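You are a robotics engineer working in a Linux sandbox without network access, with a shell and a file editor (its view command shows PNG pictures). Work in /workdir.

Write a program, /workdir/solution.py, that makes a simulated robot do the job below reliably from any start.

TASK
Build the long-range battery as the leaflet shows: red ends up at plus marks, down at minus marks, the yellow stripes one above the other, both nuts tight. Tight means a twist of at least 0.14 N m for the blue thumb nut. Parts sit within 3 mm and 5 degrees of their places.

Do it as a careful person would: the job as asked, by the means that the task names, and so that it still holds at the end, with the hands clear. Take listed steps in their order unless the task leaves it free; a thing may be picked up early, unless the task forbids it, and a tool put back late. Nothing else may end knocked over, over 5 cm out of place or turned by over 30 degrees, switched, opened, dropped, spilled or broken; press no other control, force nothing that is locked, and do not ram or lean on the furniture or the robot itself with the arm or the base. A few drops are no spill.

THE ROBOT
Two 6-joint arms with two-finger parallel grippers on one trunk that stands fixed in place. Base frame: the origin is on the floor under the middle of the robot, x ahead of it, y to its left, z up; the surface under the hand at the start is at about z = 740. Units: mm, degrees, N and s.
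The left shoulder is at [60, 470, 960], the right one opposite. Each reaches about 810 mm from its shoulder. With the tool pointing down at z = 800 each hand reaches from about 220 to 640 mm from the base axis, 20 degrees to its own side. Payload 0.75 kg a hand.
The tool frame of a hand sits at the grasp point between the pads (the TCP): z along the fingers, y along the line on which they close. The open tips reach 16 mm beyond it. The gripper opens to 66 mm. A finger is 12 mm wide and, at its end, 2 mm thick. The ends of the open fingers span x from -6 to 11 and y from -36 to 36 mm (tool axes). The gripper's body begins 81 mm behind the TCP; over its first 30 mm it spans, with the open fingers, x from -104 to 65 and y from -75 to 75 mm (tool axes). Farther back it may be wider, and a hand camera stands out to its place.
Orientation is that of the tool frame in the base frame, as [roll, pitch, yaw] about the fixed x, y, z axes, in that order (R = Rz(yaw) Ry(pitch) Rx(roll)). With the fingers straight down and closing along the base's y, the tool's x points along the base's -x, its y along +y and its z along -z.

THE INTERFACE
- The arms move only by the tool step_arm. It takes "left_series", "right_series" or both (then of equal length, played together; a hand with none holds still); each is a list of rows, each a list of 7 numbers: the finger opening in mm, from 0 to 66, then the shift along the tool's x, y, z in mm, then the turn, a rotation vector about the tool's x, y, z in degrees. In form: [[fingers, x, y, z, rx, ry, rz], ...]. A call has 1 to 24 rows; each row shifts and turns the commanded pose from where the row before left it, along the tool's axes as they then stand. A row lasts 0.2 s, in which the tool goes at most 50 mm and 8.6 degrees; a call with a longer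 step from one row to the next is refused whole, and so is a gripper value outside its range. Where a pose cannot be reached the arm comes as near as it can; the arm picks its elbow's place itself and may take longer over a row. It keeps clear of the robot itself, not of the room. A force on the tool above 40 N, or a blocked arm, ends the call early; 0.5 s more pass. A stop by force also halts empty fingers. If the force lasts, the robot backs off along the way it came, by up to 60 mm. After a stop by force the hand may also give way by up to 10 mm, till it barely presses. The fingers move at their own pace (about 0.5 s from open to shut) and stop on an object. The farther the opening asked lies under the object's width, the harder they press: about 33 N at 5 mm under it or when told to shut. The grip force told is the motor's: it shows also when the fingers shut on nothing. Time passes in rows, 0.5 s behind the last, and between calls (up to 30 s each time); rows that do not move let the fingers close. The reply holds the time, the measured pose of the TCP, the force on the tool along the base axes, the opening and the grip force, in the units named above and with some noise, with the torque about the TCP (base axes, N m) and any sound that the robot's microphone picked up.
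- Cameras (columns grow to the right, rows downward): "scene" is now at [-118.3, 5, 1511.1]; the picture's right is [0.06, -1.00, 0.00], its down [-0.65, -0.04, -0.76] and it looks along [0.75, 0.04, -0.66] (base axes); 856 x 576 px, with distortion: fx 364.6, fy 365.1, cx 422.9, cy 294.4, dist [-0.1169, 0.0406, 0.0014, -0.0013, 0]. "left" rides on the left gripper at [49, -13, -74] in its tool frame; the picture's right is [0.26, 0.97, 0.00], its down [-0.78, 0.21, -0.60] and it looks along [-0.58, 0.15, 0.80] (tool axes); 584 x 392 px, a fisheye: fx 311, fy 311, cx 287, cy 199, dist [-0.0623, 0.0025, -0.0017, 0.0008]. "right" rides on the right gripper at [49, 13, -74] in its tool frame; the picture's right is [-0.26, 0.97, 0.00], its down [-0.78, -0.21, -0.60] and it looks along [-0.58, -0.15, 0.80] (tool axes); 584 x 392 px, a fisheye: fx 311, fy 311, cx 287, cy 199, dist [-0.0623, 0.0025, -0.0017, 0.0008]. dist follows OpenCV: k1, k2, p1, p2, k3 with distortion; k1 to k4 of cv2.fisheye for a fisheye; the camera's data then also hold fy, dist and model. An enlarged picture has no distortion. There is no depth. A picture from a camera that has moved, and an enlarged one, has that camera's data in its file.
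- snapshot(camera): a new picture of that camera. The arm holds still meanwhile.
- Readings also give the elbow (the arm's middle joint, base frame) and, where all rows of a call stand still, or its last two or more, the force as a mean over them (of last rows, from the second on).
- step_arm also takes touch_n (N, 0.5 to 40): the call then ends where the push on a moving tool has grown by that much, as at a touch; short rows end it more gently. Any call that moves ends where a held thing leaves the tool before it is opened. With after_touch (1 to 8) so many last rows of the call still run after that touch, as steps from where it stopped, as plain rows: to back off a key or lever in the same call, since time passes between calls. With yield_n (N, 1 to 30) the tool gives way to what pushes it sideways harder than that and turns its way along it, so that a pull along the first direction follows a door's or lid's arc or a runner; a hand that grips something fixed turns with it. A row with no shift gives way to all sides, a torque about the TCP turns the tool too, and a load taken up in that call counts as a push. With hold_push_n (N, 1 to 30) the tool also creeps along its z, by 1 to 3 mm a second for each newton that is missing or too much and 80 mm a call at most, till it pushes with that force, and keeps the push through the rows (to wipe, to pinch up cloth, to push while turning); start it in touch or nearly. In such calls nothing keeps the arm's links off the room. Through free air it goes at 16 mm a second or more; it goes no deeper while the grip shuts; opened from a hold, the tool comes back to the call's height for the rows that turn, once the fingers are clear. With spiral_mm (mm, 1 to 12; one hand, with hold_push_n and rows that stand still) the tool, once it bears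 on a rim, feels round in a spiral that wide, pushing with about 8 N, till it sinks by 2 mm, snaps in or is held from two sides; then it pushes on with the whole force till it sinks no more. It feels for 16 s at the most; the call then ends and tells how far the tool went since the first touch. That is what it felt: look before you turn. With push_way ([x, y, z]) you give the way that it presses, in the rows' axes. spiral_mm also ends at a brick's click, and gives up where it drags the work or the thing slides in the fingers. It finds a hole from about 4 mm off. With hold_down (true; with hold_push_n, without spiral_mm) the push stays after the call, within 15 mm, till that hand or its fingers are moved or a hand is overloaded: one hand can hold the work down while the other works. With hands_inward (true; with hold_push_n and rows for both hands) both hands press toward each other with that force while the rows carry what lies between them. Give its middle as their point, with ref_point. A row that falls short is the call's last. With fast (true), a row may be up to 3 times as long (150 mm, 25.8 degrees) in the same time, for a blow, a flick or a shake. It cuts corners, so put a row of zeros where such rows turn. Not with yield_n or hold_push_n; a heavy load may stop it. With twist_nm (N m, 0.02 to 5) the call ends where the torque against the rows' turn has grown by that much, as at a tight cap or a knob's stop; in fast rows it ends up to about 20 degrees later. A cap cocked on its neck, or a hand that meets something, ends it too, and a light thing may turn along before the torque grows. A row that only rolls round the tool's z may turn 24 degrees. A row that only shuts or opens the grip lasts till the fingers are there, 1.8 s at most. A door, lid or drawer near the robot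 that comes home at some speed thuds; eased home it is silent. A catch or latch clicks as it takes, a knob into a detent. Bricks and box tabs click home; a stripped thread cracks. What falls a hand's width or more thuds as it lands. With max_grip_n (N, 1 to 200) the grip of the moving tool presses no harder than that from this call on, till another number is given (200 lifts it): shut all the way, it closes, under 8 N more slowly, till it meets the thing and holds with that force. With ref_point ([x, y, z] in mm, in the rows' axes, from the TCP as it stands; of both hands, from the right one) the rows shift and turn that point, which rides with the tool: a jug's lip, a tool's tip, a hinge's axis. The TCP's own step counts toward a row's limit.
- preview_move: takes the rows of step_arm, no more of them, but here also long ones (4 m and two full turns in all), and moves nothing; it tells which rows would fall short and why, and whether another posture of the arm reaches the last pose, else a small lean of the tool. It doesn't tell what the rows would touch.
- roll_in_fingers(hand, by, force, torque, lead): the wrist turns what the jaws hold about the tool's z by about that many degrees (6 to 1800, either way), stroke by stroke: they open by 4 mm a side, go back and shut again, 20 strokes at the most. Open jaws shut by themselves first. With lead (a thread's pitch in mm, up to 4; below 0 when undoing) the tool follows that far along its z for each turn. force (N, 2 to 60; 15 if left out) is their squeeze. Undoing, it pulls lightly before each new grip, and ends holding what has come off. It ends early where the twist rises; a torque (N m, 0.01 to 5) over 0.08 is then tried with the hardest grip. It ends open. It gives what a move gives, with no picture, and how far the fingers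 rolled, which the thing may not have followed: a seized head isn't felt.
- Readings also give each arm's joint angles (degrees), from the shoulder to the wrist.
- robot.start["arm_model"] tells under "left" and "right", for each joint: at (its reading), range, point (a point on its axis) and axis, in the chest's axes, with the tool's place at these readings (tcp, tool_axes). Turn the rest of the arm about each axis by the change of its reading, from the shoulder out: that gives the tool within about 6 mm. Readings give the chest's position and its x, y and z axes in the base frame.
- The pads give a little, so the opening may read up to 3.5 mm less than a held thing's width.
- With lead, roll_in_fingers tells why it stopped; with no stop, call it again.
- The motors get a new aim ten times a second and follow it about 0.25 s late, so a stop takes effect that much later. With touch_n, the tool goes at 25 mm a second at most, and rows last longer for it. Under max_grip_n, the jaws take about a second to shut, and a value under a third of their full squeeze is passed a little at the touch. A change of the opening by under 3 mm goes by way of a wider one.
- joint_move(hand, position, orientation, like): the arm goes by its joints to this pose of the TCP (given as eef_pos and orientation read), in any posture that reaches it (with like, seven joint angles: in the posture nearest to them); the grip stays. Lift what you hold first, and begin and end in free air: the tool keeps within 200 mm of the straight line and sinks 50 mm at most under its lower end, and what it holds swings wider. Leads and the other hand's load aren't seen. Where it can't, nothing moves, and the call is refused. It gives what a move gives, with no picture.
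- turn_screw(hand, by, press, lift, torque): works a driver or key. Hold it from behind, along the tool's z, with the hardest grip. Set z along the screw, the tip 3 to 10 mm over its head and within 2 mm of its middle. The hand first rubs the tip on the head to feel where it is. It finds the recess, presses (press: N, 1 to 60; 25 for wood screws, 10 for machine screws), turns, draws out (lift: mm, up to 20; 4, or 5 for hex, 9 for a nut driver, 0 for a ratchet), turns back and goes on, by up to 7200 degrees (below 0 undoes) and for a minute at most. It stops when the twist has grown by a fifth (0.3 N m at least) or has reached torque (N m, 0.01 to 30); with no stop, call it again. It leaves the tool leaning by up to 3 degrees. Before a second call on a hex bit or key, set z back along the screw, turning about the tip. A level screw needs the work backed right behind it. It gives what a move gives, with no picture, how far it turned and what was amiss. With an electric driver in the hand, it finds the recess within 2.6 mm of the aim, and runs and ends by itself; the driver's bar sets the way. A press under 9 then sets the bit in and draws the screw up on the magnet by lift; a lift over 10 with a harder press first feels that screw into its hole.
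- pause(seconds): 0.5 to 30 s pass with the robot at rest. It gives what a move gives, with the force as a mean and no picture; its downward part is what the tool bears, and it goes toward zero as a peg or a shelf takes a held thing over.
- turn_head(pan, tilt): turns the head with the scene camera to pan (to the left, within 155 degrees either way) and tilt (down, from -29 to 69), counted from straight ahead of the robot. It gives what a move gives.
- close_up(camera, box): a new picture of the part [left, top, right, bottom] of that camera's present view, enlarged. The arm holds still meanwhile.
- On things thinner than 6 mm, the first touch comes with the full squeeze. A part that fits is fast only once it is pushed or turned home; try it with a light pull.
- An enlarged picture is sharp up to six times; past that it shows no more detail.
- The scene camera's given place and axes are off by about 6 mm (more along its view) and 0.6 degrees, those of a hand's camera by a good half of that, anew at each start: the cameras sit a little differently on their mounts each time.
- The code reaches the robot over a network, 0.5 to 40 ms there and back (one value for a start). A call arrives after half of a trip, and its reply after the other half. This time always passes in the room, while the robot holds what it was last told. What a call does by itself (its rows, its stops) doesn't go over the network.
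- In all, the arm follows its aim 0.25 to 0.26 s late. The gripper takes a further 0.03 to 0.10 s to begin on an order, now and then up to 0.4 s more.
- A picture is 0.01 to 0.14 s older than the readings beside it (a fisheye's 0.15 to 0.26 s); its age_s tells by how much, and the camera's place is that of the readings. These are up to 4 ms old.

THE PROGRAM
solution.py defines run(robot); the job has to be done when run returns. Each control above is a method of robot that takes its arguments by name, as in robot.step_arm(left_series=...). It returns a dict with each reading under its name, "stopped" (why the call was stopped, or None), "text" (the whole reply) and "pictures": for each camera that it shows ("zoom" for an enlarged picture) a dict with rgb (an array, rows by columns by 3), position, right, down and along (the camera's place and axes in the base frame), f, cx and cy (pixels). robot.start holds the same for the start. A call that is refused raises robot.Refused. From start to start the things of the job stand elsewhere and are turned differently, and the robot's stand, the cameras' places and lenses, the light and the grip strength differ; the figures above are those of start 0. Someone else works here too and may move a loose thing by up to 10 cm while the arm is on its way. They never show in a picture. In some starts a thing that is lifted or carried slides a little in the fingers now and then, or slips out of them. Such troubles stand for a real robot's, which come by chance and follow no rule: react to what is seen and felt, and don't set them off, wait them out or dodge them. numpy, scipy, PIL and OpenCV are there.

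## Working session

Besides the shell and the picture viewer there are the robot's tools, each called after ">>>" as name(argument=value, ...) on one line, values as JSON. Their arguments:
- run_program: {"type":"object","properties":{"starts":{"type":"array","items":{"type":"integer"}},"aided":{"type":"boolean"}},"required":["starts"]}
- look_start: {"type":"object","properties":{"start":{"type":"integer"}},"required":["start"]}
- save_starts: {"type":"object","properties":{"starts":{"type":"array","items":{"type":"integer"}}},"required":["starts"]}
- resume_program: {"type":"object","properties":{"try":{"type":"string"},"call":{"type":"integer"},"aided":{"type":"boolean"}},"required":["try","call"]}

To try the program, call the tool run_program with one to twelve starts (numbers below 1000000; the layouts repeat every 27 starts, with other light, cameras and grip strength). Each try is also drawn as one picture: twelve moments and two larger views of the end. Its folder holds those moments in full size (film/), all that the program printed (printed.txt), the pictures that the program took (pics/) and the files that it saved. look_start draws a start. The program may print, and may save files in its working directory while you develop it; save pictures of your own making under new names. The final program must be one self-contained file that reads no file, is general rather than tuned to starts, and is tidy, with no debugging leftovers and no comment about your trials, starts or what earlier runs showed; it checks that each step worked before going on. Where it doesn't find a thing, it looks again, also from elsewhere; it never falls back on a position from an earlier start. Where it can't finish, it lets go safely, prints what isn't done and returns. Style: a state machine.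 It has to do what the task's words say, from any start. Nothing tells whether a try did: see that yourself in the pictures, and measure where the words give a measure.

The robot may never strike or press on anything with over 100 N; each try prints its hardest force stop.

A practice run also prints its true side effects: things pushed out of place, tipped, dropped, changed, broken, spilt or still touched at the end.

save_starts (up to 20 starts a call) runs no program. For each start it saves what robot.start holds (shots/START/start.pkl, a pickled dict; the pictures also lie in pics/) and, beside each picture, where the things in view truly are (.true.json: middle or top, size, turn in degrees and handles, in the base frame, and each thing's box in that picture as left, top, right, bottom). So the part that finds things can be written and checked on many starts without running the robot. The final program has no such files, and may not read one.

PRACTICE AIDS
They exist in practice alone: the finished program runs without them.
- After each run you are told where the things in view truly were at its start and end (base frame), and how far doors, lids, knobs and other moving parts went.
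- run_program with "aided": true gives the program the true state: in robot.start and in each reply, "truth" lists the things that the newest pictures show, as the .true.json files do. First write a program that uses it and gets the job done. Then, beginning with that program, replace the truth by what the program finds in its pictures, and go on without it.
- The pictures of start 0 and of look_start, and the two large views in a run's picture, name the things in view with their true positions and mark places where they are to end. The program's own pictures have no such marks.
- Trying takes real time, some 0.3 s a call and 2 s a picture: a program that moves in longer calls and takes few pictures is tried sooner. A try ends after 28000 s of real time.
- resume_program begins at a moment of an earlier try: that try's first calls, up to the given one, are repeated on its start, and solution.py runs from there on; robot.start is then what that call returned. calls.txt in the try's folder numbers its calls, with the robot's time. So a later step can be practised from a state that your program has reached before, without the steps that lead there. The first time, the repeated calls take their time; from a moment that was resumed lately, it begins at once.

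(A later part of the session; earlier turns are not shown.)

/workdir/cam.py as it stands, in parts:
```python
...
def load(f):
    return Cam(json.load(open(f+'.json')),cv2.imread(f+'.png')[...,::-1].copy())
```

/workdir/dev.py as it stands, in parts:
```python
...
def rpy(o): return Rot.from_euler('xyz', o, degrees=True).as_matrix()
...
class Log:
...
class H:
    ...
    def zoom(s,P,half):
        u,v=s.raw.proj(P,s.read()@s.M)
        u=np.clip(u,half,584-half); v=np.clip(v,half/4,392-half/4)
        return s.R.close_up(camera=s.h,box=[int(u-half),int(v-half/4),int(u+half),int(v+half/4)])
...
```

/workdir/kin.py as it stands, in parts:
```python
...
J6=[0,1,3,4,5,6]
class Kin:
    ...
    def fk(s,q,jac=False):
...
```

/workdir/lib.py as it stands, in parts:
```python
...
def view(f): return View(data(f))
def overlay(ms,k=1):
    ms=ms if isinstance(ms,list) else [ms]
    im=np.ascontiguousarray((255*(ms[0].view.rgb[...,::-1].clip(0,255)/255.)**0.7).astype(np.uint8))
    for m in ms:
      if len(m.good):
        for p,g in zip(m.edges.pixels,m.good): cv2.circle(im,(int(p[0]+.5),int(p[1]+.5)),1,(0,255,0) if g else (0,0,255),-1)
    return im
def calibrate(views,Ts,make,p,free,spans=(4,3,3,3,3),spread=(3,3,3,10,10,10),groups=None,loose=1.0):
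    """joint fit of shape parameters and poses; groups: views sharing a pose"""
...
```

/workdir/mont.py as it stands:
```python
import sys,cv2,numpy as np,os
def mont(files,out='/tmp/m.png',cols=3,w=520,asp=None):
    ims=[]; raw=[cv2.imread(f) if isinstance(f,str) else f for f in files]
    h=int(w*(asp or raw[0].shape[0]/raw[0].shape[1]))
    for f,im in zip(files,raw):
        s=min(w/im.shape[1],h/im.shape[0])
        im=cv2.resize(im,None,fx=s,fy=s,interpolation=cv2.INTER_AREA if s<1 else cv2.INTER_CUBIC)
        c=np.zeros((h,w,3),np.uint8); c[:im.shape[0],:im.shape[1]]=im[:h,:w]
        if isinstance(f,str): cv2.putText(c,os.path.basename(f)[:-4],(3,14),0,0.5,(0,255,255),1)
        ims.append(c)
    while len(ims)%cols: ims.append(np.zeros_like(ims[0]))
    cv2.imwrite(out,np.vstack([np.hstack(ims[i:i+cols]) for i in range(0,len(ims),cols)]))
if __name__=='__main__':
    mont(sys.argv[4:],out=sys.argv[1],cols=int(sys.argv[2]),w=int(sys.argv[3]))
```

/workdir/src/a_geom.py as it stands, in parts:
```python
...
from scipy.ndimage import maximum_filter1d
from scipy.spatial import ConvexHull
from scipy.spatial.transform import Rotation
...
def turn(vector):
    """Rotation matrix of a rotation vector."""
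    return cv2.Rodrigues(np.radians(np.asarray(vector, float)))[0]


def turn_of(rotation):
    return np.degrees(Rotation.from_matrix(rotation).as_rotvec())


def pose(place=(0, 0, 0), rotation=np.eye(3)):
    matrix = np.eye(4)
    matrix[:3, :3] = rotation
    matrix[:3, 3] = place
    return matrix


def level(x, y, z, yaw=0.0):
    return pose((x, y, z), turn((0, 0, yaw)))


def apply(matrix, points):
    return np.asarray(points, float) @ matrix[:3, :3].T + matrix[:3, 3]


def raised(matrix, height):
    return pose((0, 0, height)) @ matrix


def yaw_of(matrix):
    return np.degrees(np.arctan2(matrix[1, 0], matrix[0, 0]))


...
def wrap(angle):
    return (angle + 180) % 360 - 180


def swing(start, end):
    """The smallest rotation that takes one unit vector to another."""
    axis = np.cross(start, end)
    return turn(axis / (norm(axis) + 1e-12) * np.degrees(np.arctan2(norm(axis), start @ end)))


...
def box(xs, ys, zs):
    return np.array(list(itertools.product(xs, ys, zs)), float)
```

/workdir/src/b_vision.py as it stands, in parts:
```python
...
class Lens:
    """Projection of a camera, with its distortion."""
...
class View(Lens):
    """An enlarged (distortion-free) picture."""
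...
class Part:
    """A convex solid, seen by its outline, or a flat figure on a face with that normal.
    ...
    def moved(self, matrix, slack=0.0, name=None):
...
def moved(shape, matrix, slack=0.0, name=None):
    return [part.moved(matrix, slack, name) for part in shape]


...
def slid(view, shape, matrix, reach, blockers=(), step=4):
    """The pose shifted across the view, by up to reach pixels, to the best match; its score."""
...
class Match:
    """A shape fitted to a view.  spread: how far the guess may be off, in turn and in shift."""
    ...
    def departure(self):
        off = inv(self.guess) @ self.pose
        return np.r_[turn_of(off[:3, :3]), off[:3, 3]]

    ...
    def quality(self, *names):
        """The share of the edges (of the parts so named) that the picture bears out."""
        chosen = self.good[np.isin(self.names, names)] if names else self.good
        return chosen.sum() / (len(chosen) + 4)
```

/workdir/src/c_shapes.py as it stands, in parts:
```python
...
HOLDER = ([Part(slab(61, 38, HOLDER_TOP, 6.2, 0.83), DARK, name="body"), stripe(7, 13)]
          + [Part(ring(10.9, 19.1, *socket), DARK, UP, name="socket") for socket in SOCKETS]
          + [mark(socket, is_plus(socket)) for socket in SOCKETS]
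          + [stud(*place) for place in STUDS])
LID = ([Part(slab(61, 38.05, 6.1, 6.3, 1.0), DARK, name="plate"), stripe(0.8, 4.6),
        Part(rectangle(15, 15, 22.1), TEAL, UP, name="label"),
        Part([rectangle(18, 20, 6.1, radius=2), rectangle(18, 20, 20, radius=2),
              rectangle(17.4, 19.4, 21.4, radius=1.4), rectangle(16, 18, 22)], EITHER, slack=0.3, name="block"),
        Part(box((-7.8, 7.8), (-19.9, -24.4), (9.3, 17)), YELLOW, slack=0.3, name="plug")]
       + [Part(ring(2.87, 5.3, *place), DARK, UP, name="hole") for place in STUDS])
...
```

View /tmp/m.png

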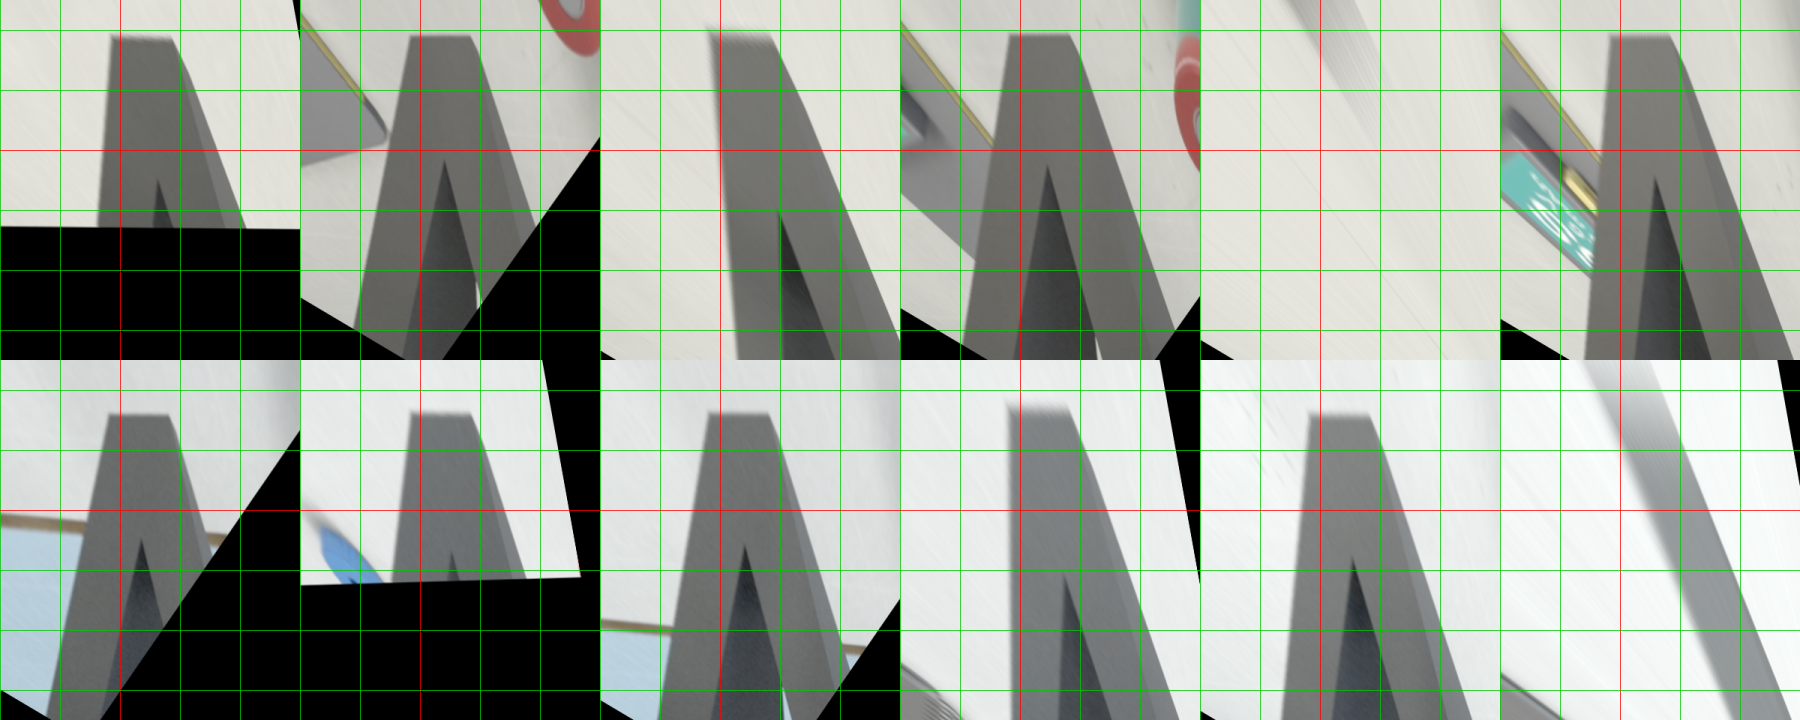

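```bash
cd /workdir && cat > t9.py <<'E'
from lib import *
from dev import rpy
from scipy.optimize import least_squares
res=pickle.load(open('/tmp/he.pkl','rb'))
def shots(D):
    log=pickle.load(open(D+'log.pkl','rb')); files=sorted(glob.glob(D+'pics/*zoom.png')); out=[]; last=None
    for n,name,kw,d,_ in log:
        if 'left_eef_pos' in d: last=d
        if name=='close_up': out.append((kw['camera'],last,files[len(out)][:-4]))
    return out
def fingers(p,g):
    parts=[]
    for s in (-1,1):
        pts=np.array([(p['xa'],p['y0'],16),(p['xb'],p['y0'],16),(p['xc'],p['t'],p['zt']),(p['xd'],p['t'],p['zt']),
          (p['xa2'],p['y2'],-24),(p['xb2'],p['y2'],-24),(p['xc2'],p['t2'],-24),(p['xd2'],p['t2'],-24)])
        pts[:,1]=s*(pts[:,1]+g/2); parts.append(Part(pts,DARK,slack=.1))
        parts.append(Part(box((-25,22),(s*(g/2-1),s*(g/2+25)),(-22,-30)),None))
    return parts
FP=dict(xa=-1.7,xb=8.5,xc=-1.7,xd=8.5,y0=0,t=1.5,zt=16,xa2=-12,xb2=19,xc2=-12,xd2=19,y2=2.5,t2=15)
vs=[];gs=[];groups=[];Ts=[];keys=[]
for st in (5,11):
    for cam,d,f in shots(f'runs/007_start{st}/')[5:11]:
        v=view(f); g=d[cam+'_grip_width']; M=inv(pose(d[cam+'_eef_pos'],rpy(d[cam+'_orientation'])))@v.frame
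        if (st,cam) not in keys:
            keys.append((st,cam)); G,sc=slid(v,fingers(FP,g),inv(M),60); m=Match(v,fingers(FP,g),G,(.5,.5,.5,4,4,4),16); Ts.append(m.pose); print(sc,m.quality())
        vs.append(v); gs.append(g); groups.append(len(keys)-1)
p,Ts=calibrate(vs,Ts,lambda p,vi:fingers(p,gs[vi]),FP,[k for k in FP],spans=(16,16,12,12,8,8,6,6,4,4,3,3,3,3,3,3),groups=groups,spread=(.2,.2,.2,3,3,3))
ims=[]
for v,g,k in zip(vs,gs,groups):
    m=Match(v,fingers(p,g),Ts[k],(.5,.5,.5,4,4,4),3); ims.append(overlay(m)); d=m.departure(); print(keys[k],g,m.quality(),d)
for k,T in zip(keys,Ts):
    if k in((5,'left'),(11,'right')):
        E=res[k[0]][0]@T; print(k,'finger frame in tool',turn_of(E[:3,:3]),E[:3,3])
    E=res[5 if k[1]=='left' else 11][1]@T; print(k,'nominal',turn_of(E[:3,:3]),E[:3,3])
mont(ims,cols=4,w=420)
E
python3 t9.py
```

```text
0.616263 0.9701492537313433
0.70719767 0.7801418439716312
0.61923784 0.9703703703703703
0.70325 0.813953488372093
{'xa': -0.58, 'xb': 9.44, 'xc': -1.7, 'xd': 9.09, 'y0': -0.06, 't': 1.62, 'zt': 16.93, 'xa2': -14.33, 'xb2': 19.0, 'xc2': -12.0, 'xd2': 17.57, 'y2': 3.83, 't2': 19.94} median res 0.161
(5, 'left') 65.9 0.9703703703703703 [-0.02 -0.01 -0.01  0.03 -0.01  0.01]
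(5, 'left') 44.0 0.974025974025974 [-0.01 -0.05 -0.01 -0.09  0.01  0.2 ]
(5, 'left') 21.8 0.9495798319327731 [ 0.07 -0.04  0.08  0.23 -0.06 -0.56]
(5, 'right') 65.9 0.9647887323943662 [ 0.04  0.04  0.04  0.02  0.02 -0.01]
(5, 'right') 44.0 0.9741935483870968 [ 0.02 -0.04  0.04 -0.08 -0.    0.18]
(5, 'right') 21.8 0.968503937007874 [-0.12 -0.07 -0.06  0.25  0.08 -0.62]
(11, 'left') 66.0 0.9703703703703703 [-0.01 -0.02  0.01  0.05 -0.   -0.  ]
(11, 'left') 44.1 0.975 [ 0.03 -0.07  0.03 -0.11  0.03  0.24]
(11, 'left') 21.9 0.9696969696969697 [ 0.03 -0.06  0.02  0.15 -0.04 -0.36]
(11, 'right') 66.0 0.9457364341085271 [ 0.03  0.06  0.04  0.02  0.02 -0.04]
(11, 'right') 44.1 0.9607843137254902 [ 0.04 -0.07  0.02 -0.08 -0.    0.22]
(11, 'right') 21.9 0.9629629629629629 [-0.15 -0.07 -0.1   0.24  0.07 -0.65]
(5, 'left') finger frame in tool [0.11 0.5  0.1 ] [-1.1  -0.    3.01]
(5, 'left') nominal [-0.06  0.32  0.1 ] [-4.69 -1.37  3.  ]
(5, 'right') nominal [-0.05  0.57 -0.31] [ 0.32 -0.22 -2.75]
(11, 'left') nominal [ 0.24  0.25 -0.13] [-7.54 -1.    0.19]
(11, 'right') finger frame in tool [-0.17  0.64 -0.43] [-1.27 -0.08  0.09]
(11, 'right') nominal [ 0.06  0.46 -0.43] [2.53 3.47 0.11]
```

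View /tmp/m.png

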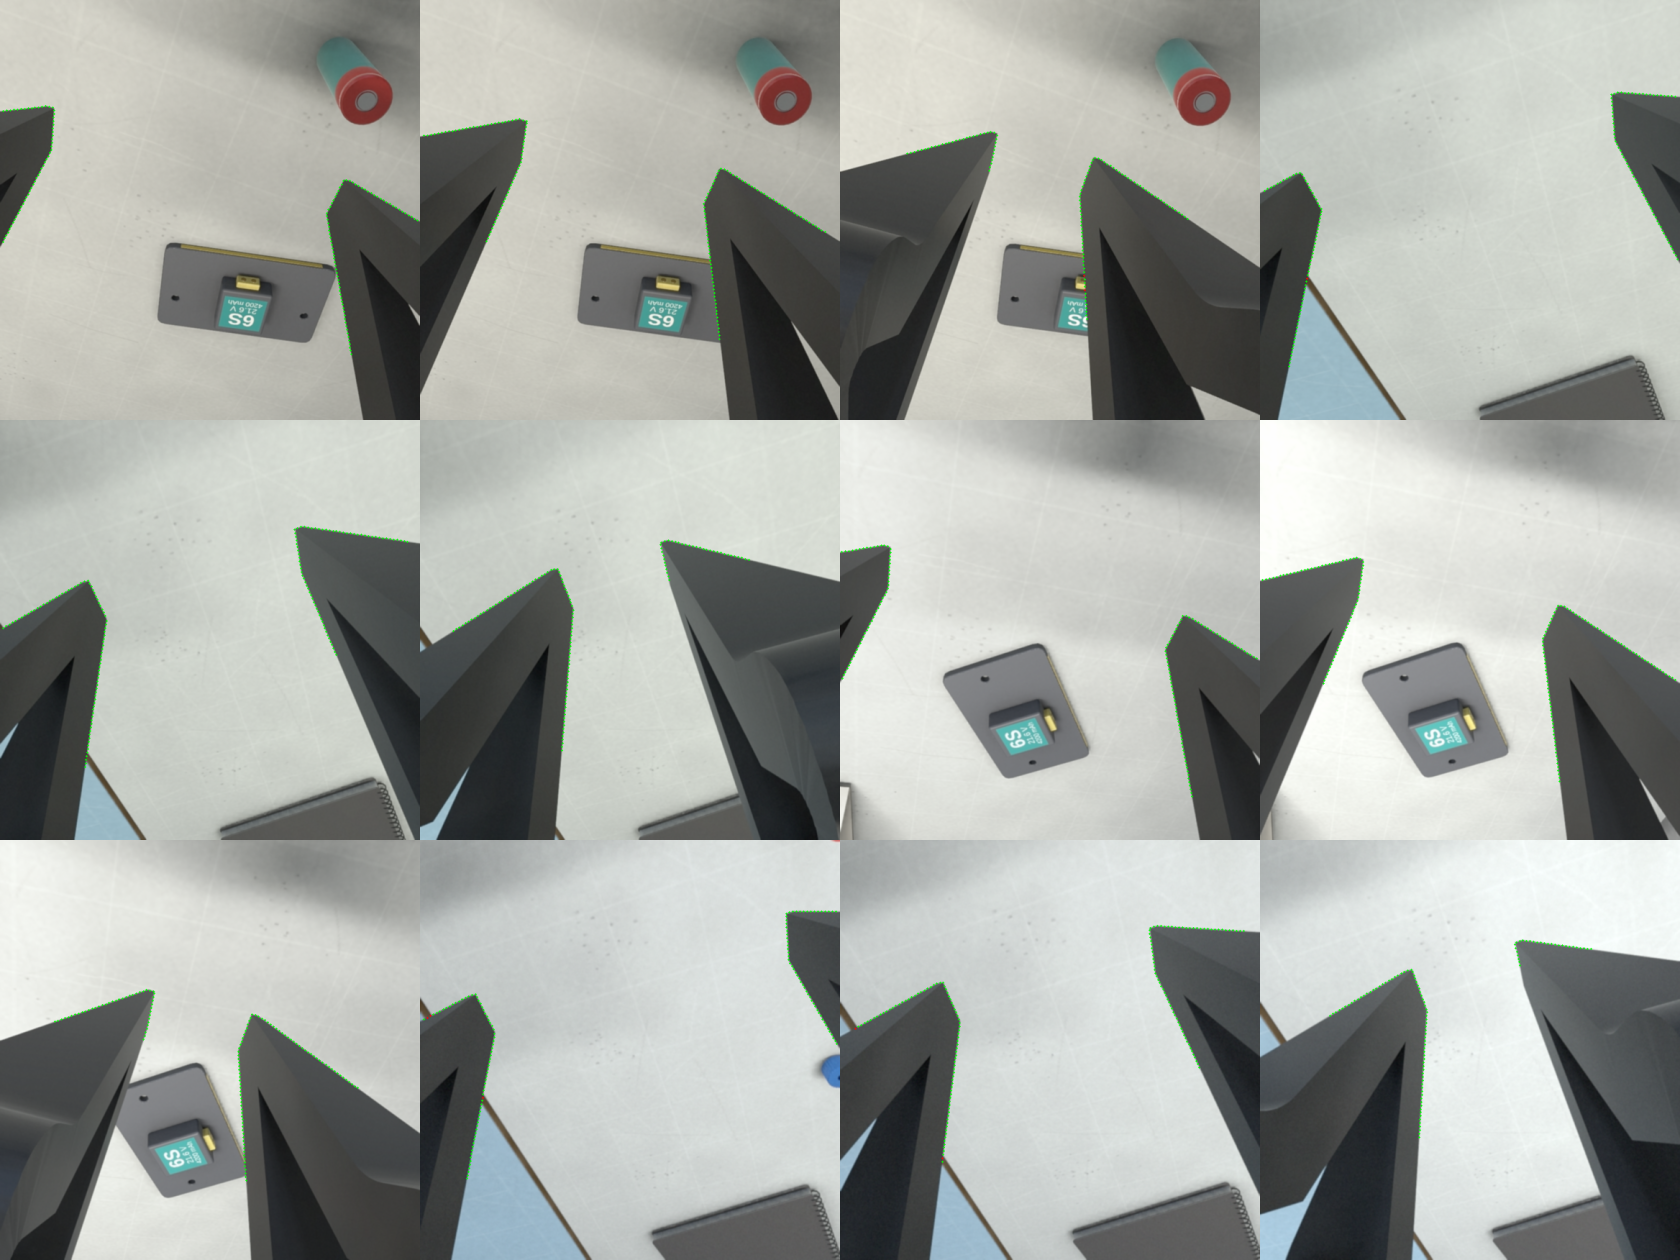

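```bash
cd /workdir && python3 - <<'E'
from lib import *
p={'xa': -0.58, 'xb': 9.44, 'xc': -0.23, 'xd': 9.09, 'y0': -0.06, 't': 1.62, 'zt': 16.93, 'xa2': -14.33, 'xb2': 19.0, 'xc2': -12.9, 'xd2': 17.57, 'y2': 3.83, 't2': 19.94}
pts=np.array([(p['xa'],p['y0'],16),(p['xb'],p['y0'],16),(p['xc'],p['t'],p['zt']),(p['xd'],p['t'],p['zt']),(p['xa2'],p['y2'],-24),(p['xb2'],p['y2'],-24),(p['xc2'],p['t2'],-24),(p['xd2'],p['t2'],-24)])
print(apply(pose((-1.18,0,0),turn((0,.57,0))),pts))
E
cat >> src/c_shapes.py <<'E'
FINGER = np.array([(-1.6, -0.06, 16.0), (8.42, -0.06, 15.9), (-1.24, 1.62, 16.93), (8.08, 1.62, 16.84),
                   (-15.75, 3.83, -23.86), (17.58, 3.83, -24.19), (-14.3, 19.94, -23.87), (16.15, 19.94, -24.17)])


def fingers(opening):
    """The finger ends in the tool frame, and what lies behind them as a mere screen."""
    parts = []
    for side in (-1, 1):
        root = np.vstack([FINGER[4:] + (0, 0, 2), box((-27, 26), (7, 36), (-60,))])
        for points, tone in ((FINGER, DARK), (root * (1.1, 1, 1) + (0, -0.6, 0), None)):
            parts.append(Part((points + (0, opening / 2, 0)) * (1, side, 1), tone, name="finger"))
    return parts


E
cat > t10.py <<'E'
from lib import *
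from dev import rpy
from kin import Kin,J6
from scipy.optimize import least_squares
def shots(D):
    log=pickle.load(open(D+'log.pkl','rb')); files=sorted(glob.glob(D+'pics/*zoom.png')); out=[]; last=None
    for n,name,kw,d,_ in log:
        if 'left_eef_pos' in d: last=d
        if name=='close_up': out.append((kw['camera'],last,files[len(out)][:-4]))
    return out
def rd(d,h): return pose(d[h+'_eef_pos'],rpy(d[h+'_orientation']))
if __name__=='__main__':
  S=shots('runs/007_start5/'); cam,d,f=S[6]; v=view(f); M0=inv(rd(d,cam))@v.frame; sh=fingers(d[cam+'_grip_width'])
  G,sc=slid(v,sh,inv(M0),60); m=Match(v,sh,G,(.5,.5,.5,4,4,4),12); M=inv(m.pose); print(m.quality(),M[:3,3]-M0[:3,3])
  out=[]
  for cam,d,f in shots('runs/004_start5/')+S[:5]:
    n=int(f[-8:-5]); v=view(f)
    if cam!='left': continue
    if '007' in f or n<=42: sh,W=HOLDER,level(396,113,740,9)
    elif n<=78: sh,W=LID,level(544,457,740,-78)
    else: continue
    R=rd(d,cam); C=R.copy(); C[:3,:3]=turn([-3.6,1.5 if sh is HOLDER else -2.5,4.5])@C[:3,:3]; C=C@M
    bl=moved(fingers(d[cam+'_grip_width']),inv(M))
    G,sc=slid(v,sh,inv(C)@W,70,bl); m=Match(v,sh,G,(3,3,3,10,10,10),24,bl); Tt=W@inv(m.pose)@inv(M)
    q=np.array(d[cam+'_joint angles'])[J6]
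    print(n,round(m.quality(),2),q,turn_of(Tt[:3,:3]@R[:3,:3].T),Tt[:3,3]-R[:3,3])
    if m.quality()>.6: out.append((q,R,Tt,sh is LID))
  pickle.dump(out,open('/tmp/tr.pkl','wb'))
E
python3 t10.py
```

```text
[[ -1.6   -0.06  16.  ]
 [  8.42  -0.06  15.91]
 [ -1.24   1.62  16.93]
 [  8.08   1.62  16.84]
 [-15.75   3.83 -23.86]
 [ 17.58   3.83 -24.19]
 [-14.32  19.94 -23.87]
 [ 16.15  19.94 -24.17]]
0.9788359788359788 [ 3.63  0.5  -3.1 ]
5 0.8 [47.8 31.  80.7 -0.1 69.  47.7] [-3.51  1.49  4.4 ] [-2.76 -1.89  1.93]
10 0.84 [47.  31.  81.8  0.1 68.7 -3.1] [-3.64  1.47  4.51] [-2.51 -1.94  1.96]
15 0.84 [ 45.9  31.8  79.5  -0.2  69.7 -74.2] [-3.64  1.59  4.45] [-2.51 -1.84  1.91]
19 0.8 [ 47.5  33.   77.4   0.1  70.5 107.3] [-3.44  1.53  4.38] [-2.41 -1.93  2.02]
24 0.69 [ 47.5  34.   75.7  -0.2  71.2 147.3] [-3.47  1.61  4.29] [-2.47 -1.82  1.82]
29 0.88 [  46.2   34.    76.3   -0.1   70.7 -134. ] [-3.55  1.6   4.41] [-2.44 -1.86  1.98]
34 0.91 [ 45.2  10.7 124.7   9.6  15.6 -13.4] [-3.51  1.33  5.6 ] [3.52 4.88 4.4 ]
42 0.97 [ 68.7  26.1 103.1 -44.3  53.2 106.9] [-3.34  2.55  4.32] [-5.78  5.63 -4.84]
48 0.94 [ 1.7 33.2 86.4  0.  61.3  1.5] [-3.64 -1.41  5.12] [0.04 0.34 0.11]
54 0.88 [ 2.5 34.7 83.3  0.  62.6 92.3] [-3.6  -1.36  5.08] [-0.21  0.58  0.46]
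60 0.9 [  0.5  35.1  82.9  -0.1  62.9 -89.5] [-3.67 -1.28  5.06] [-0.06  0.58  0.52]
66 0.8 [  1.6  36.3  80.6  -0.2  63.7 161.7] [-3.63 -1.27  5.05] [-0.38  0.33  0.41]
72 0.96 [  2.   15.7 128.6 -25.5   1.8  26.6] [-3.91 -1.52  5.75] [-1.87  8.    2.11]
78 0.96 [ 19.   25.2 115.1 -57.8  35.6 106.4] [-4.47 -0.38  5.06] [-8.46  4.26 -4.41]
6 0.86 [  46.9   32.5   79.1   -0.2   69.5 -118.1] [-3.5   1.71  4.47] [-2.55 -1.94  1.74]
9 0.85 [ 46.9  32.5  79.1  -0.1  69.6 -58.4] [-3.66  1.64  4.38] [-2.6  -1.69  1.75]
13 0.86 [46.9 32.5 79.1 -0.1 70.   1.2] [-3.61  1.44  4.42] [-2.58 -1.88  2.  ]
16 0.87 [46.9 32.5 79.1 -0.2 69.9 61.7] [-3.55  1.38  4.48] [-2.6  -1.88  1.58]
20 0.81 [ 46.9  32.6  79.   -0.1  69.9 121.4] [-3.37  1.48  4.47] [-2.5  -1.86  1.62]
```

```bash
cd /workdir && cat > t11.py <<'E'
from lib import *
from kin import Kin,J6
from scipy.optimize import least_squares
out=pickle.load(open('/tmp/tr.pkl','rb')); K=Kin(pickle.load(open('shots/5/start.pkl','rb'))['arm_model']['left'])
for q,R,T,l in out[:8]: F=K.fk(q); print('fk-read',F[:3,3]-R[:3,3],turn_of(F[:3,:3]@R[:3,:3].T))
def grav(q):
    # crude gravity torques
    T,J=K.fk(q,True); return J[2]
for mode in ('offs','offs+base','offs+grav'):
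  def f(x):
    r=[]
    for q,R,T,l in out:
        dq=x[:6].copy()
        if mode=='offs+grav': dq+=x[14:20]*grav(q)*0.1
        F=K.fk(q+dq)@inv(K.fk(q))@R
        if mode=='offs+base': F=pose(x[14:17],turn(x[17:20]))@F
        o=x[6:10] if l else x[10:14]; c=np.array([544,457,740.]) if l else np.array([396,113,740.])
        Tt=pose(c+np.r_[o[:2],0],turn([0,0,o[3]]))@pose(-c)@T@pose([0,0,x[8]])
        r+=list(F[:3,3]-Tt[:3,3])+list(turn_of(F[:3,:3]@Tt[:3,:3].T)*3)
    return np.r_[r,x[6:14]*3,x[14:]*.01]
  s=least_squares(f,np.zeros(20)); print(mode,s.x); e=s.fun[:6*len(out)].reshape(-1,6)/[1,1,1,3,3,3]; print(e.std(0)); print(e[[0,6,7,8,12,13]])
E
python3 t11.py
```

```text
fk-read [ 0.21 -0.12  0.25] [-0.03 -0.04 -0.09]
fk-read [-0.29 -0.18  0.07] [-0.02  0.09 -0.01]
fk-read [-0.12  0.08 -0.18] [0.06 0.1  0.08]
fk-read [-0.19 -0.13 -0.1 ] [ 0.06  0.06 -0.02]
fk-read [-0.04  0.18 -0.41] [ 0.1   0.04 -0.02]
fk-read [-0.07 -0.17  0.04] [-0.02 -0.02  0.02]
fk-read [-0.12  0.09 -0.46] [0.04 0.01 0.01]
fk-read [ 0.15 -0.33  0.49] [-0.07 -0.1  -0.04]
offs [-1.23 -1.03  1.49  3.89 -1.9   1.83  0.02 -0.68 -0.31 -0.13  0.75  0.2   0.    0.09  0.    0.    0.    0.    0.    0.  ]
[0.51 0.72 0.86 0.11 0.14 0.09]
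[[ 0.64  0.   -0.44  0.05  0.2   0.07]
 [-0.46  1.19 -1.47  0.2   0.11  0.17]
 [ 0.89  1.4  -0.77  0.04  0.45 -0.17]
 [ 0.14 -1.18  1.66  0.27  0.09  0.06]
 [-1.13 -1.12  1.15 -0.05  0.31 -0.17]
 [-0.61 -0.15  0.36  0.02  0.3  -0.17]]
offs+base [-1.23 -0.03  0.34  3.77 -1.5   1.85  0.01  0.05 -0.01 -0.16 -0.01 -0.05 -0.    0.08 -0.4  -3.17  2.02 -0.33 -0.22  0.01]
[0.15 0.11 0.21 0.09 0.11 0.04]
[[ 0.11 -0.03 -0.1  -0.03  0.08  0.04]
 [-0.35 -0.11 -0.58  0.03  0.05  0.05]
 [ 0.06 -0.14 -0.03 -0.07  0.04 -0.02]
 [-0.21  0.05  0.4   0.04  0.12  0.03]
 [-0.21  0.18  0.26 -0.2   0.3  -0.13]
 [ 0.29  0.14 -0.09  0.01  0.04 -0.01]]
offs+grav [-1.23 -1.85  2.81  3.89 -1.9   1.81 -0.09 -0.67 -0.3  -0.16  0.78  0.16  0.    0.06 -0.   -0.98  2.76  0.55 -1.01 -3.86]
[0.49 0.69 0.76 0.1  0.13 0.1 ]
[[ 0.66 -0.02 -0.4   0.04  0.2   0.08]
 [-0.06  0.57 -0.12  0.11  0.05  0.16]
 [ 0.84  1.63 -0.58  0.05  0.41 -0.24]
 [-0.18 -1.2   1.43  0.27  0.15  0.07]
 [-0.84 -0.94  1.83  0.02  0.32 -0.12]
 [-0.94 -0.13  0.51  0.03  0.31 -0.24]]
```

```bash
cd /workdir && sed -i 's/^from scipy.spatial import ConvexHull/from scipy.optimize import least_squares\nfrom scipy.spatial import ConvexHull/' src/a_geom.py && cat > src/e_arm.py <<'E'
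# ---------------------------------------------------------------- one arm

JOINT_LOW = np.array([-170, -80, 22, -100, 14, -168])
JOINT_HIGH = np.array([170, 78, 150, 100, 122, 168])
FRICTION = np.array([0.3, 0.75, 0.55, 0.12, 0.2, 0.15])


class Arm:
    """Kinematics and motion.  Joints: heading, shoulder, elbow, roll, pitch and spin.

    The readings come from the motors; `error` (joint offsets, shift and tilt of the shoulder)
    turns them into the true pose.  The soft joints rest off their command by `droop` and,
    against their last move, by FRICTION.
    """

    def __init__(self, link, side):
        self.link, self.side = link, side
        start = link.robot.start
        model = start["arm_model"][side]
        points = np.vstack([model["point"], model["tcp"]])[[1, 3, 5, 7]]
        self.shoulder = points[0] + start["chest position"]
        self.lengths = norm(np.diff(points, axis=0), axis=1)
        self.lens = Lens(start["pictures"][side])
        self.mount = inv(self.reading()) @ self.lens.frame
        self.error = np.zeros(11)
        self.droop = np.array([0, -1.1, -0.6, 0, 0, 0])
        self.command = None
        self.opening = self.read("grip_width")

    def read(self, name):
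        return self.link.readings[f"{self.side}_{name}"]

    def reading(self):
        return pose(self.read("eef_pos"), Rotation.from_euler("xyz", self.read("orientation"), degrees=True).as_matrix())

    def chain(self, joints):
        upper = turn((0, 0, joints[0])) @ turn((0, joints[1], 0))
        fore = upper @ turn((0, joints[2], 0))
        hand = fore @ turn((0, 0, joints[3])) @ turn((0, joints[4], 0)) @ turn((0, 0, joints[5]))
        return pose(self.shoulder + self.lengths @ np.array([upper[:, 2], fore[:, 2], hand[:, 2]]), hand)

    def angles(self, tool):
        """Inverse of chain; beyond the reach the elbow comes out straight."""
        a, b, c = self.lengths
        wrist = tool[:3, 3] - c * tool[:3, 2] - self.shoulder
        elbow = np.arccos(np.clip((wrist @ wrist - a * a - b * b) / (2 * a * b), -1, 1))
        shoulder = np.arctan2(norm(wrist[:2]), wrist[2]) - np.arctan2(b * np.sin(elbow), a + b * np.cos(elbow))
        heading, shoulder, elbow = np.degrees([np.arctan2(wrist[1], wrist[0]), shoulder, elbow])
        hand = turn((0, -shoulder - elbow, 0)) @ turn((0, 0, -heading)) @ tool[:3, :3]
        rest = [np.arctan2(hand[1, 2], hand[0, 2]), np.arccos(np.clip(hand[2, 2], -1, 1)),
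                np.arctan2(hand[2, 1], -hand[2, 0])]
        return np.r_[heading, shoulder, elbow, np.degrees(rest)]

    def base(self):
        return pose(self.shoulder + self.error[6:9], turn((*self.error[9:], 0))) @ pose(-self.shoulder)

    def true(self, joints):
        return self.base() @ self.chain(joints + self.error[:6])

    def solve(self, tool):
        return self.angles(inv(self.base()) @ tool) - self.error[:6]

    def reaches(self, tool):
        joints = self.solve(tool)
        return ((joints > JOINT_LOW) & (joints < JOINT_HIGH)).all()

    @property
    def joints(self):
        return self.angles(self.reading())

    @property
    def tool(self):
        return self.true(self.joints)

    def jump(self, tool):
        """A move by the joints through free air, after which the command is known."""
        command = self.solve(tool) + self.droop
        target = self.chain(command)
        self.link.call("joint_move", hand=self.side, position=target[:3, 3].tolist(),
                       orientation=Rotation.from_matrix(target[:3, :3]).as_euler("xyz", degrees=True).tolist())
        self.command = command

    def play(self, commands, **options):
        """Sends joint commands as rows, split where a step would be too long."""
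        rows, last = [], self.chain(self.command)
        for command in commands:
            step = inv(last) @ self.chain(command)
            count = int(max(norm(step[:3, 3]) / 40, norm(turn_of(step[:3, :3])) / 7.5,
                            np.abs(command - self.command).max() / 8)) + 1
            for joints in np.linspace(self.command, command, count + 1)[1:]:
                step, last = inv(last) @ self.chain(joints), self.chain(joints)
                rows.append([float(v) for v in (self.opening, *step[:3, 3], *turn_of(step[:3, :3]))])
            self.command = command
        for first in range(0, len(rows), 24):
            reply = self.link.call("step_arm", **{self.side + "_series": rows[first:first + 24]}, **options)
            if reply["stopped"]:
                self.command = self.joints + self.droop
                return False
        return True

    def follow(self, path, free=True, **options):
        """Goes through joint waypoints, leading each joint by its friction."""
        commands, last, way = [], self.joints, np.zeros(6)
        for joints in path:
            way = np.where(np.abs(joints - last) > 0.02, np.sign(joints - last), way)
            commands.append(joints + self.droop + FRICTION * way)
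            last = joints
        start = self.joints
        done = self.play(commands + commands[-1:], **options)
        if done and free:
            slid_far = np.abs(self.joints - start) > 0.5
            self.droop += np.where(slid_far, 0.7, 0) * np.clip(last - self.joints, -1, 1)
        return done

    def travel(self, tool):
        return self.follow([self.solve(tool)])

    def line(self, tool, step=15.0, free=True, **options):
        start = self.tool
        shift, twist = tool[:3, 3] - start[:3, 3], turn_of(tool[:3, :3] @ start[:3, :3].T)
        shares = np.linspace(0, 1, int(max(norm(shift) / step, norm(twist) / 6)) + 2)[1:]
        return self.follow([self.solve(pose(start[:3, 3] + s * shift, turn(s * twist) @ start[:3, :3]))
                            for s in shares], free, **options)

    def grip(self, opening, **options):
        self.opening = opening
        self.play([self.command] * 3, **options)
        return self.read("grip_width")

    def picture(self, points):
        """An enlarged picture from the hand's camera that shows these points."""
        pixels = self.lens.pixels(apply(inv(self.tool @ self.mount), points))
        centre = (pixels.min(0) + pixels.max(0)) / 2
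        half = np.clip(np.ptp(pixels, axis=0).max() / 2, 50, 170)
        half = np.array([half, half / 4])
        centre = np.clip(centre, half, self.lens.size - half)
        return self.link.close_up(self.side, np.r_[centre - half, centre + half])


class Link:
    """Calls the robot and keeps its newest readings."""

    def __init__(self, robot):
        self.robot, self.readings = robot, dict(robot.start)

    def call(self, name, **arguments):
        reply = getattr(self.robot, name)(**arguments)
        self.readings.update(reply)
        return reply

    def close_up(self, camera, corners):
        return View(self.call("close_up", camera=camera, box=[int(v) for v in corners])["pictures"]["zoom"])


E
cat > x.py <<'E'
# experiment helpers
from lib import *
from dev import Log
np.set_printoptions(precision=2,suppress=True,linewidth=200)
def down(yaw,lean=0): return turn((0,0,yaw))@turn((0,180+lean,0))
N=[0]
def save(ms,tag=''):
    N[0]+=1; cv2.imwrite(f'o{N[0]:02d}_{tag}.png',overlay(ms))
def mount(a):
    a.grip(46); a.link.call('pause',seconds=.5); sh=fingers(a.read('grip_width')); v=a.picture(apply(a.tool,box((0,8),(-36,36),(10,))))
    G,sc=slid(v,sh,inv(a.mount),80); m=Match(v,sh,G,(.5,.5,.5,4,4,4),12); print('mount',m.quality(),inv(m.pose)[:3,3]-a.mount[:3,3]); a.mount=inv(m.pose)
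def sight(a,v,shape,W,mm,spread,bl=(),tag=''):
    C=a.tool@a.mount; G=inv(C)@W; b=moved(fingers(a.read('grip_width')),inv(a.mount))+moved(bl,inv(C)); best=None
    for dy in ((0,-4,4) if spread[2]>2 else (0,)):
        g=G@level(0,0,0,dy)
        if mm>3: g,sc=slid(v,shape,g,min(160,mm*v.focal[0]/G[2,3]),b)
        m=Match(v,shape,g,spread,24 if spread[0]>2 else 12,b)
        if best is None or m.quality()>best.quality(): best=m
    P=C@best.pose; print(' see',tag,round(best.quality(),2),P[:3,3],'yaw',round(yaw_of(P),2),'axis',np.degrees(P[:2,2])); save(best,tag); return P,best
SP=np.array([1,1,1,3,3,3,4,4,4,.4,.4,2,2,1.])
def calib(a,W,views):
    S=[]; x=np.zeros(14)
    for k,(yaw,lean) in enumerate(views):
        R=down(yaw,lean); T=pose(W[:3,3]+[0,0,20]-R@[-10,0,105],R); assert a.reaches(T),a.solve(T); a.travel(T)
        v=a.picture(apply(W,box((-75,75),(-55,55),(10,)))); P,m=sight(a,v,HOLDER,W@level(*x[11:13],0,x[13]),35 if k==0 else 12,(4,4,4,10,10,10) if k==0 else (2,2,2,6,6,6),tag='cal')
        S.append((a.joints,a.mount@m.pose))
        def f(x):
            a.error=x[:11]; r=[x/SP]
            for q,s in S:
                o=inv(W@level(*x[11:13],0,x[13]))@a.true(q)@s; r.append(np.r_[turn_of(o[:3,:3])/.15,o[:3,3]/.4])
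            return np.concatenate(r)
        s=least_squares(f,x); x=s.x; f(x); print('cal',x,round(s.cost,1))
    return W@level(*x[11:13],0,x[13])
def heading(a,p): d=np.array(p[:2])-a.shoulder[:2]; return np.degrees(np.arctan2(d[1],d[0]))
def err(a,T,pt=(0,0,10)): return apply(a.tool,pt)-apply(T,pt)
def st(a,tag=''): r=a.link.readings; print(tag,'#',a.link.robot.n,'t',r['t'],a.tool[:3,3],'F',a.read('wrist_force'),'M',a.read('moment'),'g',a.read('grip_width'),a.read('finger_force'),'e',a.command-a.joints-a.droop,r['stopped'] or '')
def truth(link,name): return [t for t in link.readings['truth'] if name in t['name']]
def tpose(t):
    c=t['centre']; z=t['foot_top_z']
    return pose((c[0],c[1],z[1]),turn((180,0,0))) if t['tilt']>170 else level(c[0],c[1],z[0],t['yaw'])
def settle(a,T,pt,up=10,tol=.7,n=5):
    for i in range(n):
        a.line(T,step=5); e=err(a,T,pt); print('  settle',e)
        if norm(e[:2])<tol: break
        if i<n-1: a.line(raised(T,up),step=10)
E
cat > solution.py <<'E'
import sys; sys.path.insert(0,'/workdir')
from x import *
def run(robot):
    link=Link(Log(robot)); L,Q=Arm(link,'left'),Arm(link,'right')
    H=tpose(truth(link,'holder')[0]); cells=[tpose(t) for t in truth(link,'teal')]
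    for c in cells: print(c[:3,3],c[2,2])
    Q.jump(pose((300,-500,960),down(0))); L.jump(pose((330,300,960),down(-30))); a=L; mount(a)
    h=heading(a,H[:3,3]); H=calib(a,H,[(h,0),(h+40,-30),(h-50,-25)])
    ups=sorted([c for c in cells if c[2,2]>0],key=lambda c:norm(c[:2,3]-a.shoulder[:2]))
    for C,sock,lean in zip(ups[:2],[(0,-22),(25,22)],(0,-20)):
        h=heading(a,C[:3,3]); R=down(h,lean); pin=np.array([3.,0,8])
        G=lambda C: pose(C[:3,3]+[0,0,61]-R@pin,R)
        a.opening=40; a.travel(raised(G(C),110)); a.line(raised(G(C),35)); v=a.picture(apply(C,box((-20,20),(-20,20),(0,70))))
        C,m=sight(a,v,CELL,C,15,(.4,.4,.1,8,8,3),tag='cell'); a.line(G(C),step=6); st(a,'at'); print(err(a,G(C)))
        a.grip(0); st(a,'shut'); held=inv(a.tool)@C; a.line(raised(a.tool,110)); st(a,'up'); link.call('pause',seconds=.5)
        v=a.picture(apply(a.tool@held,box((-15,15),(-15,15),(0,70)))); P,m=sight(a,v,CELL,a.tool@held,6,(4,4,.1,3,3,3),tag='held'); print('held',(inv(held)@inv(a.tool)@P)[:3,2:].T); held=inv(a.tool)@P
        def target(H,z):
            yaw=yaw_of(H); yaw=yaw if abs(wrap(yaw-heading(a,H[:3,3])))<90 else yaw+180
            R=down(yaw,lean); R=swing(R@held[:3,2],UP)@R
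            return pose(apply(H,(*sock,z))-R@held[:3,3],R)
        a.travel(target(H,110))
        for z in (80,26):
            a.line(target(H,z),step=8); print(err(a,target(H,z),held[:3,3])); v=a.picture(apply(H,box((-61,61),(-38,38),(20,))))
            P,m=sight(a,v,CELL,a.tool@held,0,(2,2,.1,2,2,2),tag='held'); held=inv(a.tool)@P
            H,m=sight(a,v,HOLDER,H,8,(1,1,1,4,4,4),moved(CELL,P),tag='holder')
        settle(a,target(H,24),held[:3,3])
        for z in (17,11,5,1):
            a.line(target(H,z),step=3,free=False); st(a,f'z{z}'); print(apply(inv(H)@a.tool,held[:3,3]))
        v=a.picture(apply(H,box((-61,61),(-38,38),(20,)))); P,m=sight(a,v,CELL,a.tool@held,0,(2,2,.1,2,2,2),tag='held'); H,m=sight(a,v,HOLDER,H,8,(1,1,1,4,4,4),moved(CELL,P),tag='holder')
        a.grip(30); a.line(raised(a.tool,90)); link.call('snapshot',camera='scene'); print(truth(link,'holder'),truth(link,'teal'))
E
```

```text
(no output)
```

>>> run_program(starts=[5], aided=true)

```text
start 5: the program ran to its end; ended at 90 s after 67 calls; force stops 0; side effects: none; picture: runs/008_start5/film.png
truly, at the start (base frame, mm): cell holder middle [396.0, 113.0, 784.0], turned 9.0 degrees; teal cell middle [502.0, 45.0, 775.0], turned 144.0 degrees; teal cell middle [435.0, -93.0, 780.0], turned -90.0 degrees; teal cell middle [369.0, 440.0, 775.0], turned 26.0 degrees; teal cell middle [435.0, -9.0, 780.0], turned -90.0 degrees; teal cell middle [587.0, -51.0, 775.0], turned 170.0 degrees; teal cell middle [616.0, 123.0, 780.0], turned -87.0 degrees; contact lid middle [544.0, 457.0, 751.0], turned -78.0 degrees; blue thumb nut middle [402.0, -199.0, 747.0], turned 153.0 degrees; blue thumb nut middle [514.0, -199.0, 747.0], turned 101.0 degrees; cell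 rack middle [435.0, -51.0, 750.0], turned -90.0 degrees
truly, at the end (base frame, mm): cell holder middle [396.0, 113.0, 784.0], turned 9.0 degrees; teal cell middle [390.0, 135.0, 770.0], turned -83.0 degrees; teal cell middle [435.0, -93.0, 780.0], turned -90.0 degrees; teal cell middle [400.0, 91.0, 779.0], turned 42.0 degrees; teal cell middle [435.0, -9.0, 780.0], turned -90.0 degrees; teal cell middle [587.0, -51.0, 775.0], turned 170.0 degrees; teal cell middle [616.0, 123.0, 780.0], turned -87.0 degrees; contact lid middle [544.0, 457.0, 751.0], turned -78.0 degrees; blue thumb nut middle [402.0, -199.0, 747.0], turned 153.0 degrees; blue thumb nut middle [514.0, -199.0, 747.0], turned 101.0 degrees; cell rack middle [435.0, -51.0, 750.0], turned -90.0 degrees; cell rack middle [613.0, 165.0, 750.0], turned -87.0 degrees; flight stack plate middle [403.0, -698.0, 751.0], turned -87.0 degrees; blue motor arm middle [405.0, -781.0, 760.0], turned 4.0 degrees; leaflet middle [806.0, 23.0, 873.0], turned -86.0 degrees; red motor arm middle [400.0, -853.0, 760.0], turned 2.0 degrees
 # 46 t 63.0 [500.81  45.71 809.51] F [2.3, -1.8, 4.0] M [0.15, 0.02, 0.04] g 20.0 31.8 e [-0.43  0.87  0.21  0.31  0.07 -0.19] 
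up # 47 t 65.3 [500.41  44.41 922.59] F [-1.8, 1.9, -3.3] M [-0.07, -0.04, -0.04] g 20.0 32.3 e [ 0.02 -0.81 -0.26  0.33 -0.06 -0.17] 
 see held 0.63 [501.05  42.35 854.69] yaw 143.46 axis [0.86 0.63]
held [[-0.   -0.01  1.  ]
 [ 0.06  0.04  0.3 ]]
[-1.34  1.02 -2.14]
 see held 0.83 [416.14 139.11 817.11] yaw -163.15 axis [0.61 0.19]
 see holder 0.73 [395.07 113.85 737.82] yaw 8.77 axis [ 0.24 -0.38]
[ 1.17 -0.85  0.11]
 see held 0.88 [417.66 138.34 764.07] yaw -163.52 axis [-0.01 -0.16]
 see holder 0.75 [395.83 112.86 738.44] yaw 8.76 axis [ 0.21 -0.15]
  settle [ 0.2  -0.92  0.41]
  settle [-0.13  1.34 -2.34]
  settle [ 0.15 -0.54 -0.45]
z17 # 60 t 80.4 [418.31 136.05 829.27] F [-0.1, -2.1, 10.2] M [0.1, 0.21, 0.1] g 20.0 31.7 e [ 0.03  1.09  0.89 -0.5  -0.17  0.09] 
[28.71 19.15 22.21]
z11 # 61 t 82.0 [419.28 135.78 829.21] F [-0.6, 0.4, 13.9] M [0.2, 0.18, -0.01] g 20.0 31.9 e [ 0.    1.93  0.6  -0.98  0.    0.02] 
[30.21 18.12 22.18]
z5 # 62 t 84.1 [420.85 134.09 829.14] F [-3.4, 3.1, 18.6] M [0.33, 0.19, 0.05] g 20.0 32.4 e [ 0.03  2.53  0.72 -1.13 -0.04  0.13] 
[32.06 15.53 22.18]
z1 # 63 t 86.5 [422.41 132.76 829.07] F [-6.9, 7.2, 22.7] M [0.06, 0.05, -0.04] g 20.0 32.5 e [-0.    2.87  0.91 -1.17 -0.06 -0.05] 
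[33.75 13.59 22.15]
 see held 0.89 [424.65 132.8  760.64] yaw -164.11 axis [0.27 0.13]
 see holder 0.76 [397.   112.04 739.97] yaw 8.56 axis [0.11 0.01]
[{'name': 'cell holder', 'centre': [396.0, 113.0, 784.0], 'size': [122.0, 76.0, 87.0], 'yaw': 9.0, 'tilt': 0, 'foot_top_z': [740.0, 827.0]}] [{'name': 'teal cell', 'centre': [390.0, 135.0, 770.0], 'size': [21.0, 21.0, 70.0], 'yaw': -83.0, 'tilt': 90, 'foot_top_z': [758.0, 783.0]}, {'name': 'teal cell', 'centre': [435.0, -93.0, 780.0], 'size': [21.0, 21.0, 70.0], 'yaw': -90.0, 'tilt': 180, 'foot_top_z': [745.0, 815.0]}, {'name': 'teal cell', 'centre': [400.0, 91.0, 779.0], 'size': [21.0, 21.0, 70.0], 'yaw': 42.0, 'tilt': 0, 'foot_top_z': [744.0, 814.0]}, {'name': 'teal cell', 'centre': [435.0, -9.0, 780.0], 'size': [21.0, 21.0, 70.0], 'yaw': -90.0, 'tilt': 180, 'foot_top_z': [745.0, 815.0]}, {'name': 'teal cell', 'centre': [587.0, -51.0, 775.0], 'size': [21.0, 21.0, 70.0], 'yaw': 170.0, 'tilt': 0, 'foot_top_z': [740.0, 810.0]}, {'name': 'teal cell', 'centre': [616.0, 123.0, 780.0], 'size': [21.0, 21.0, 70.0], 'yaw': -87.0, 'tilt': 180, 'foot_top_z': [745.0, 815.0]}]
```

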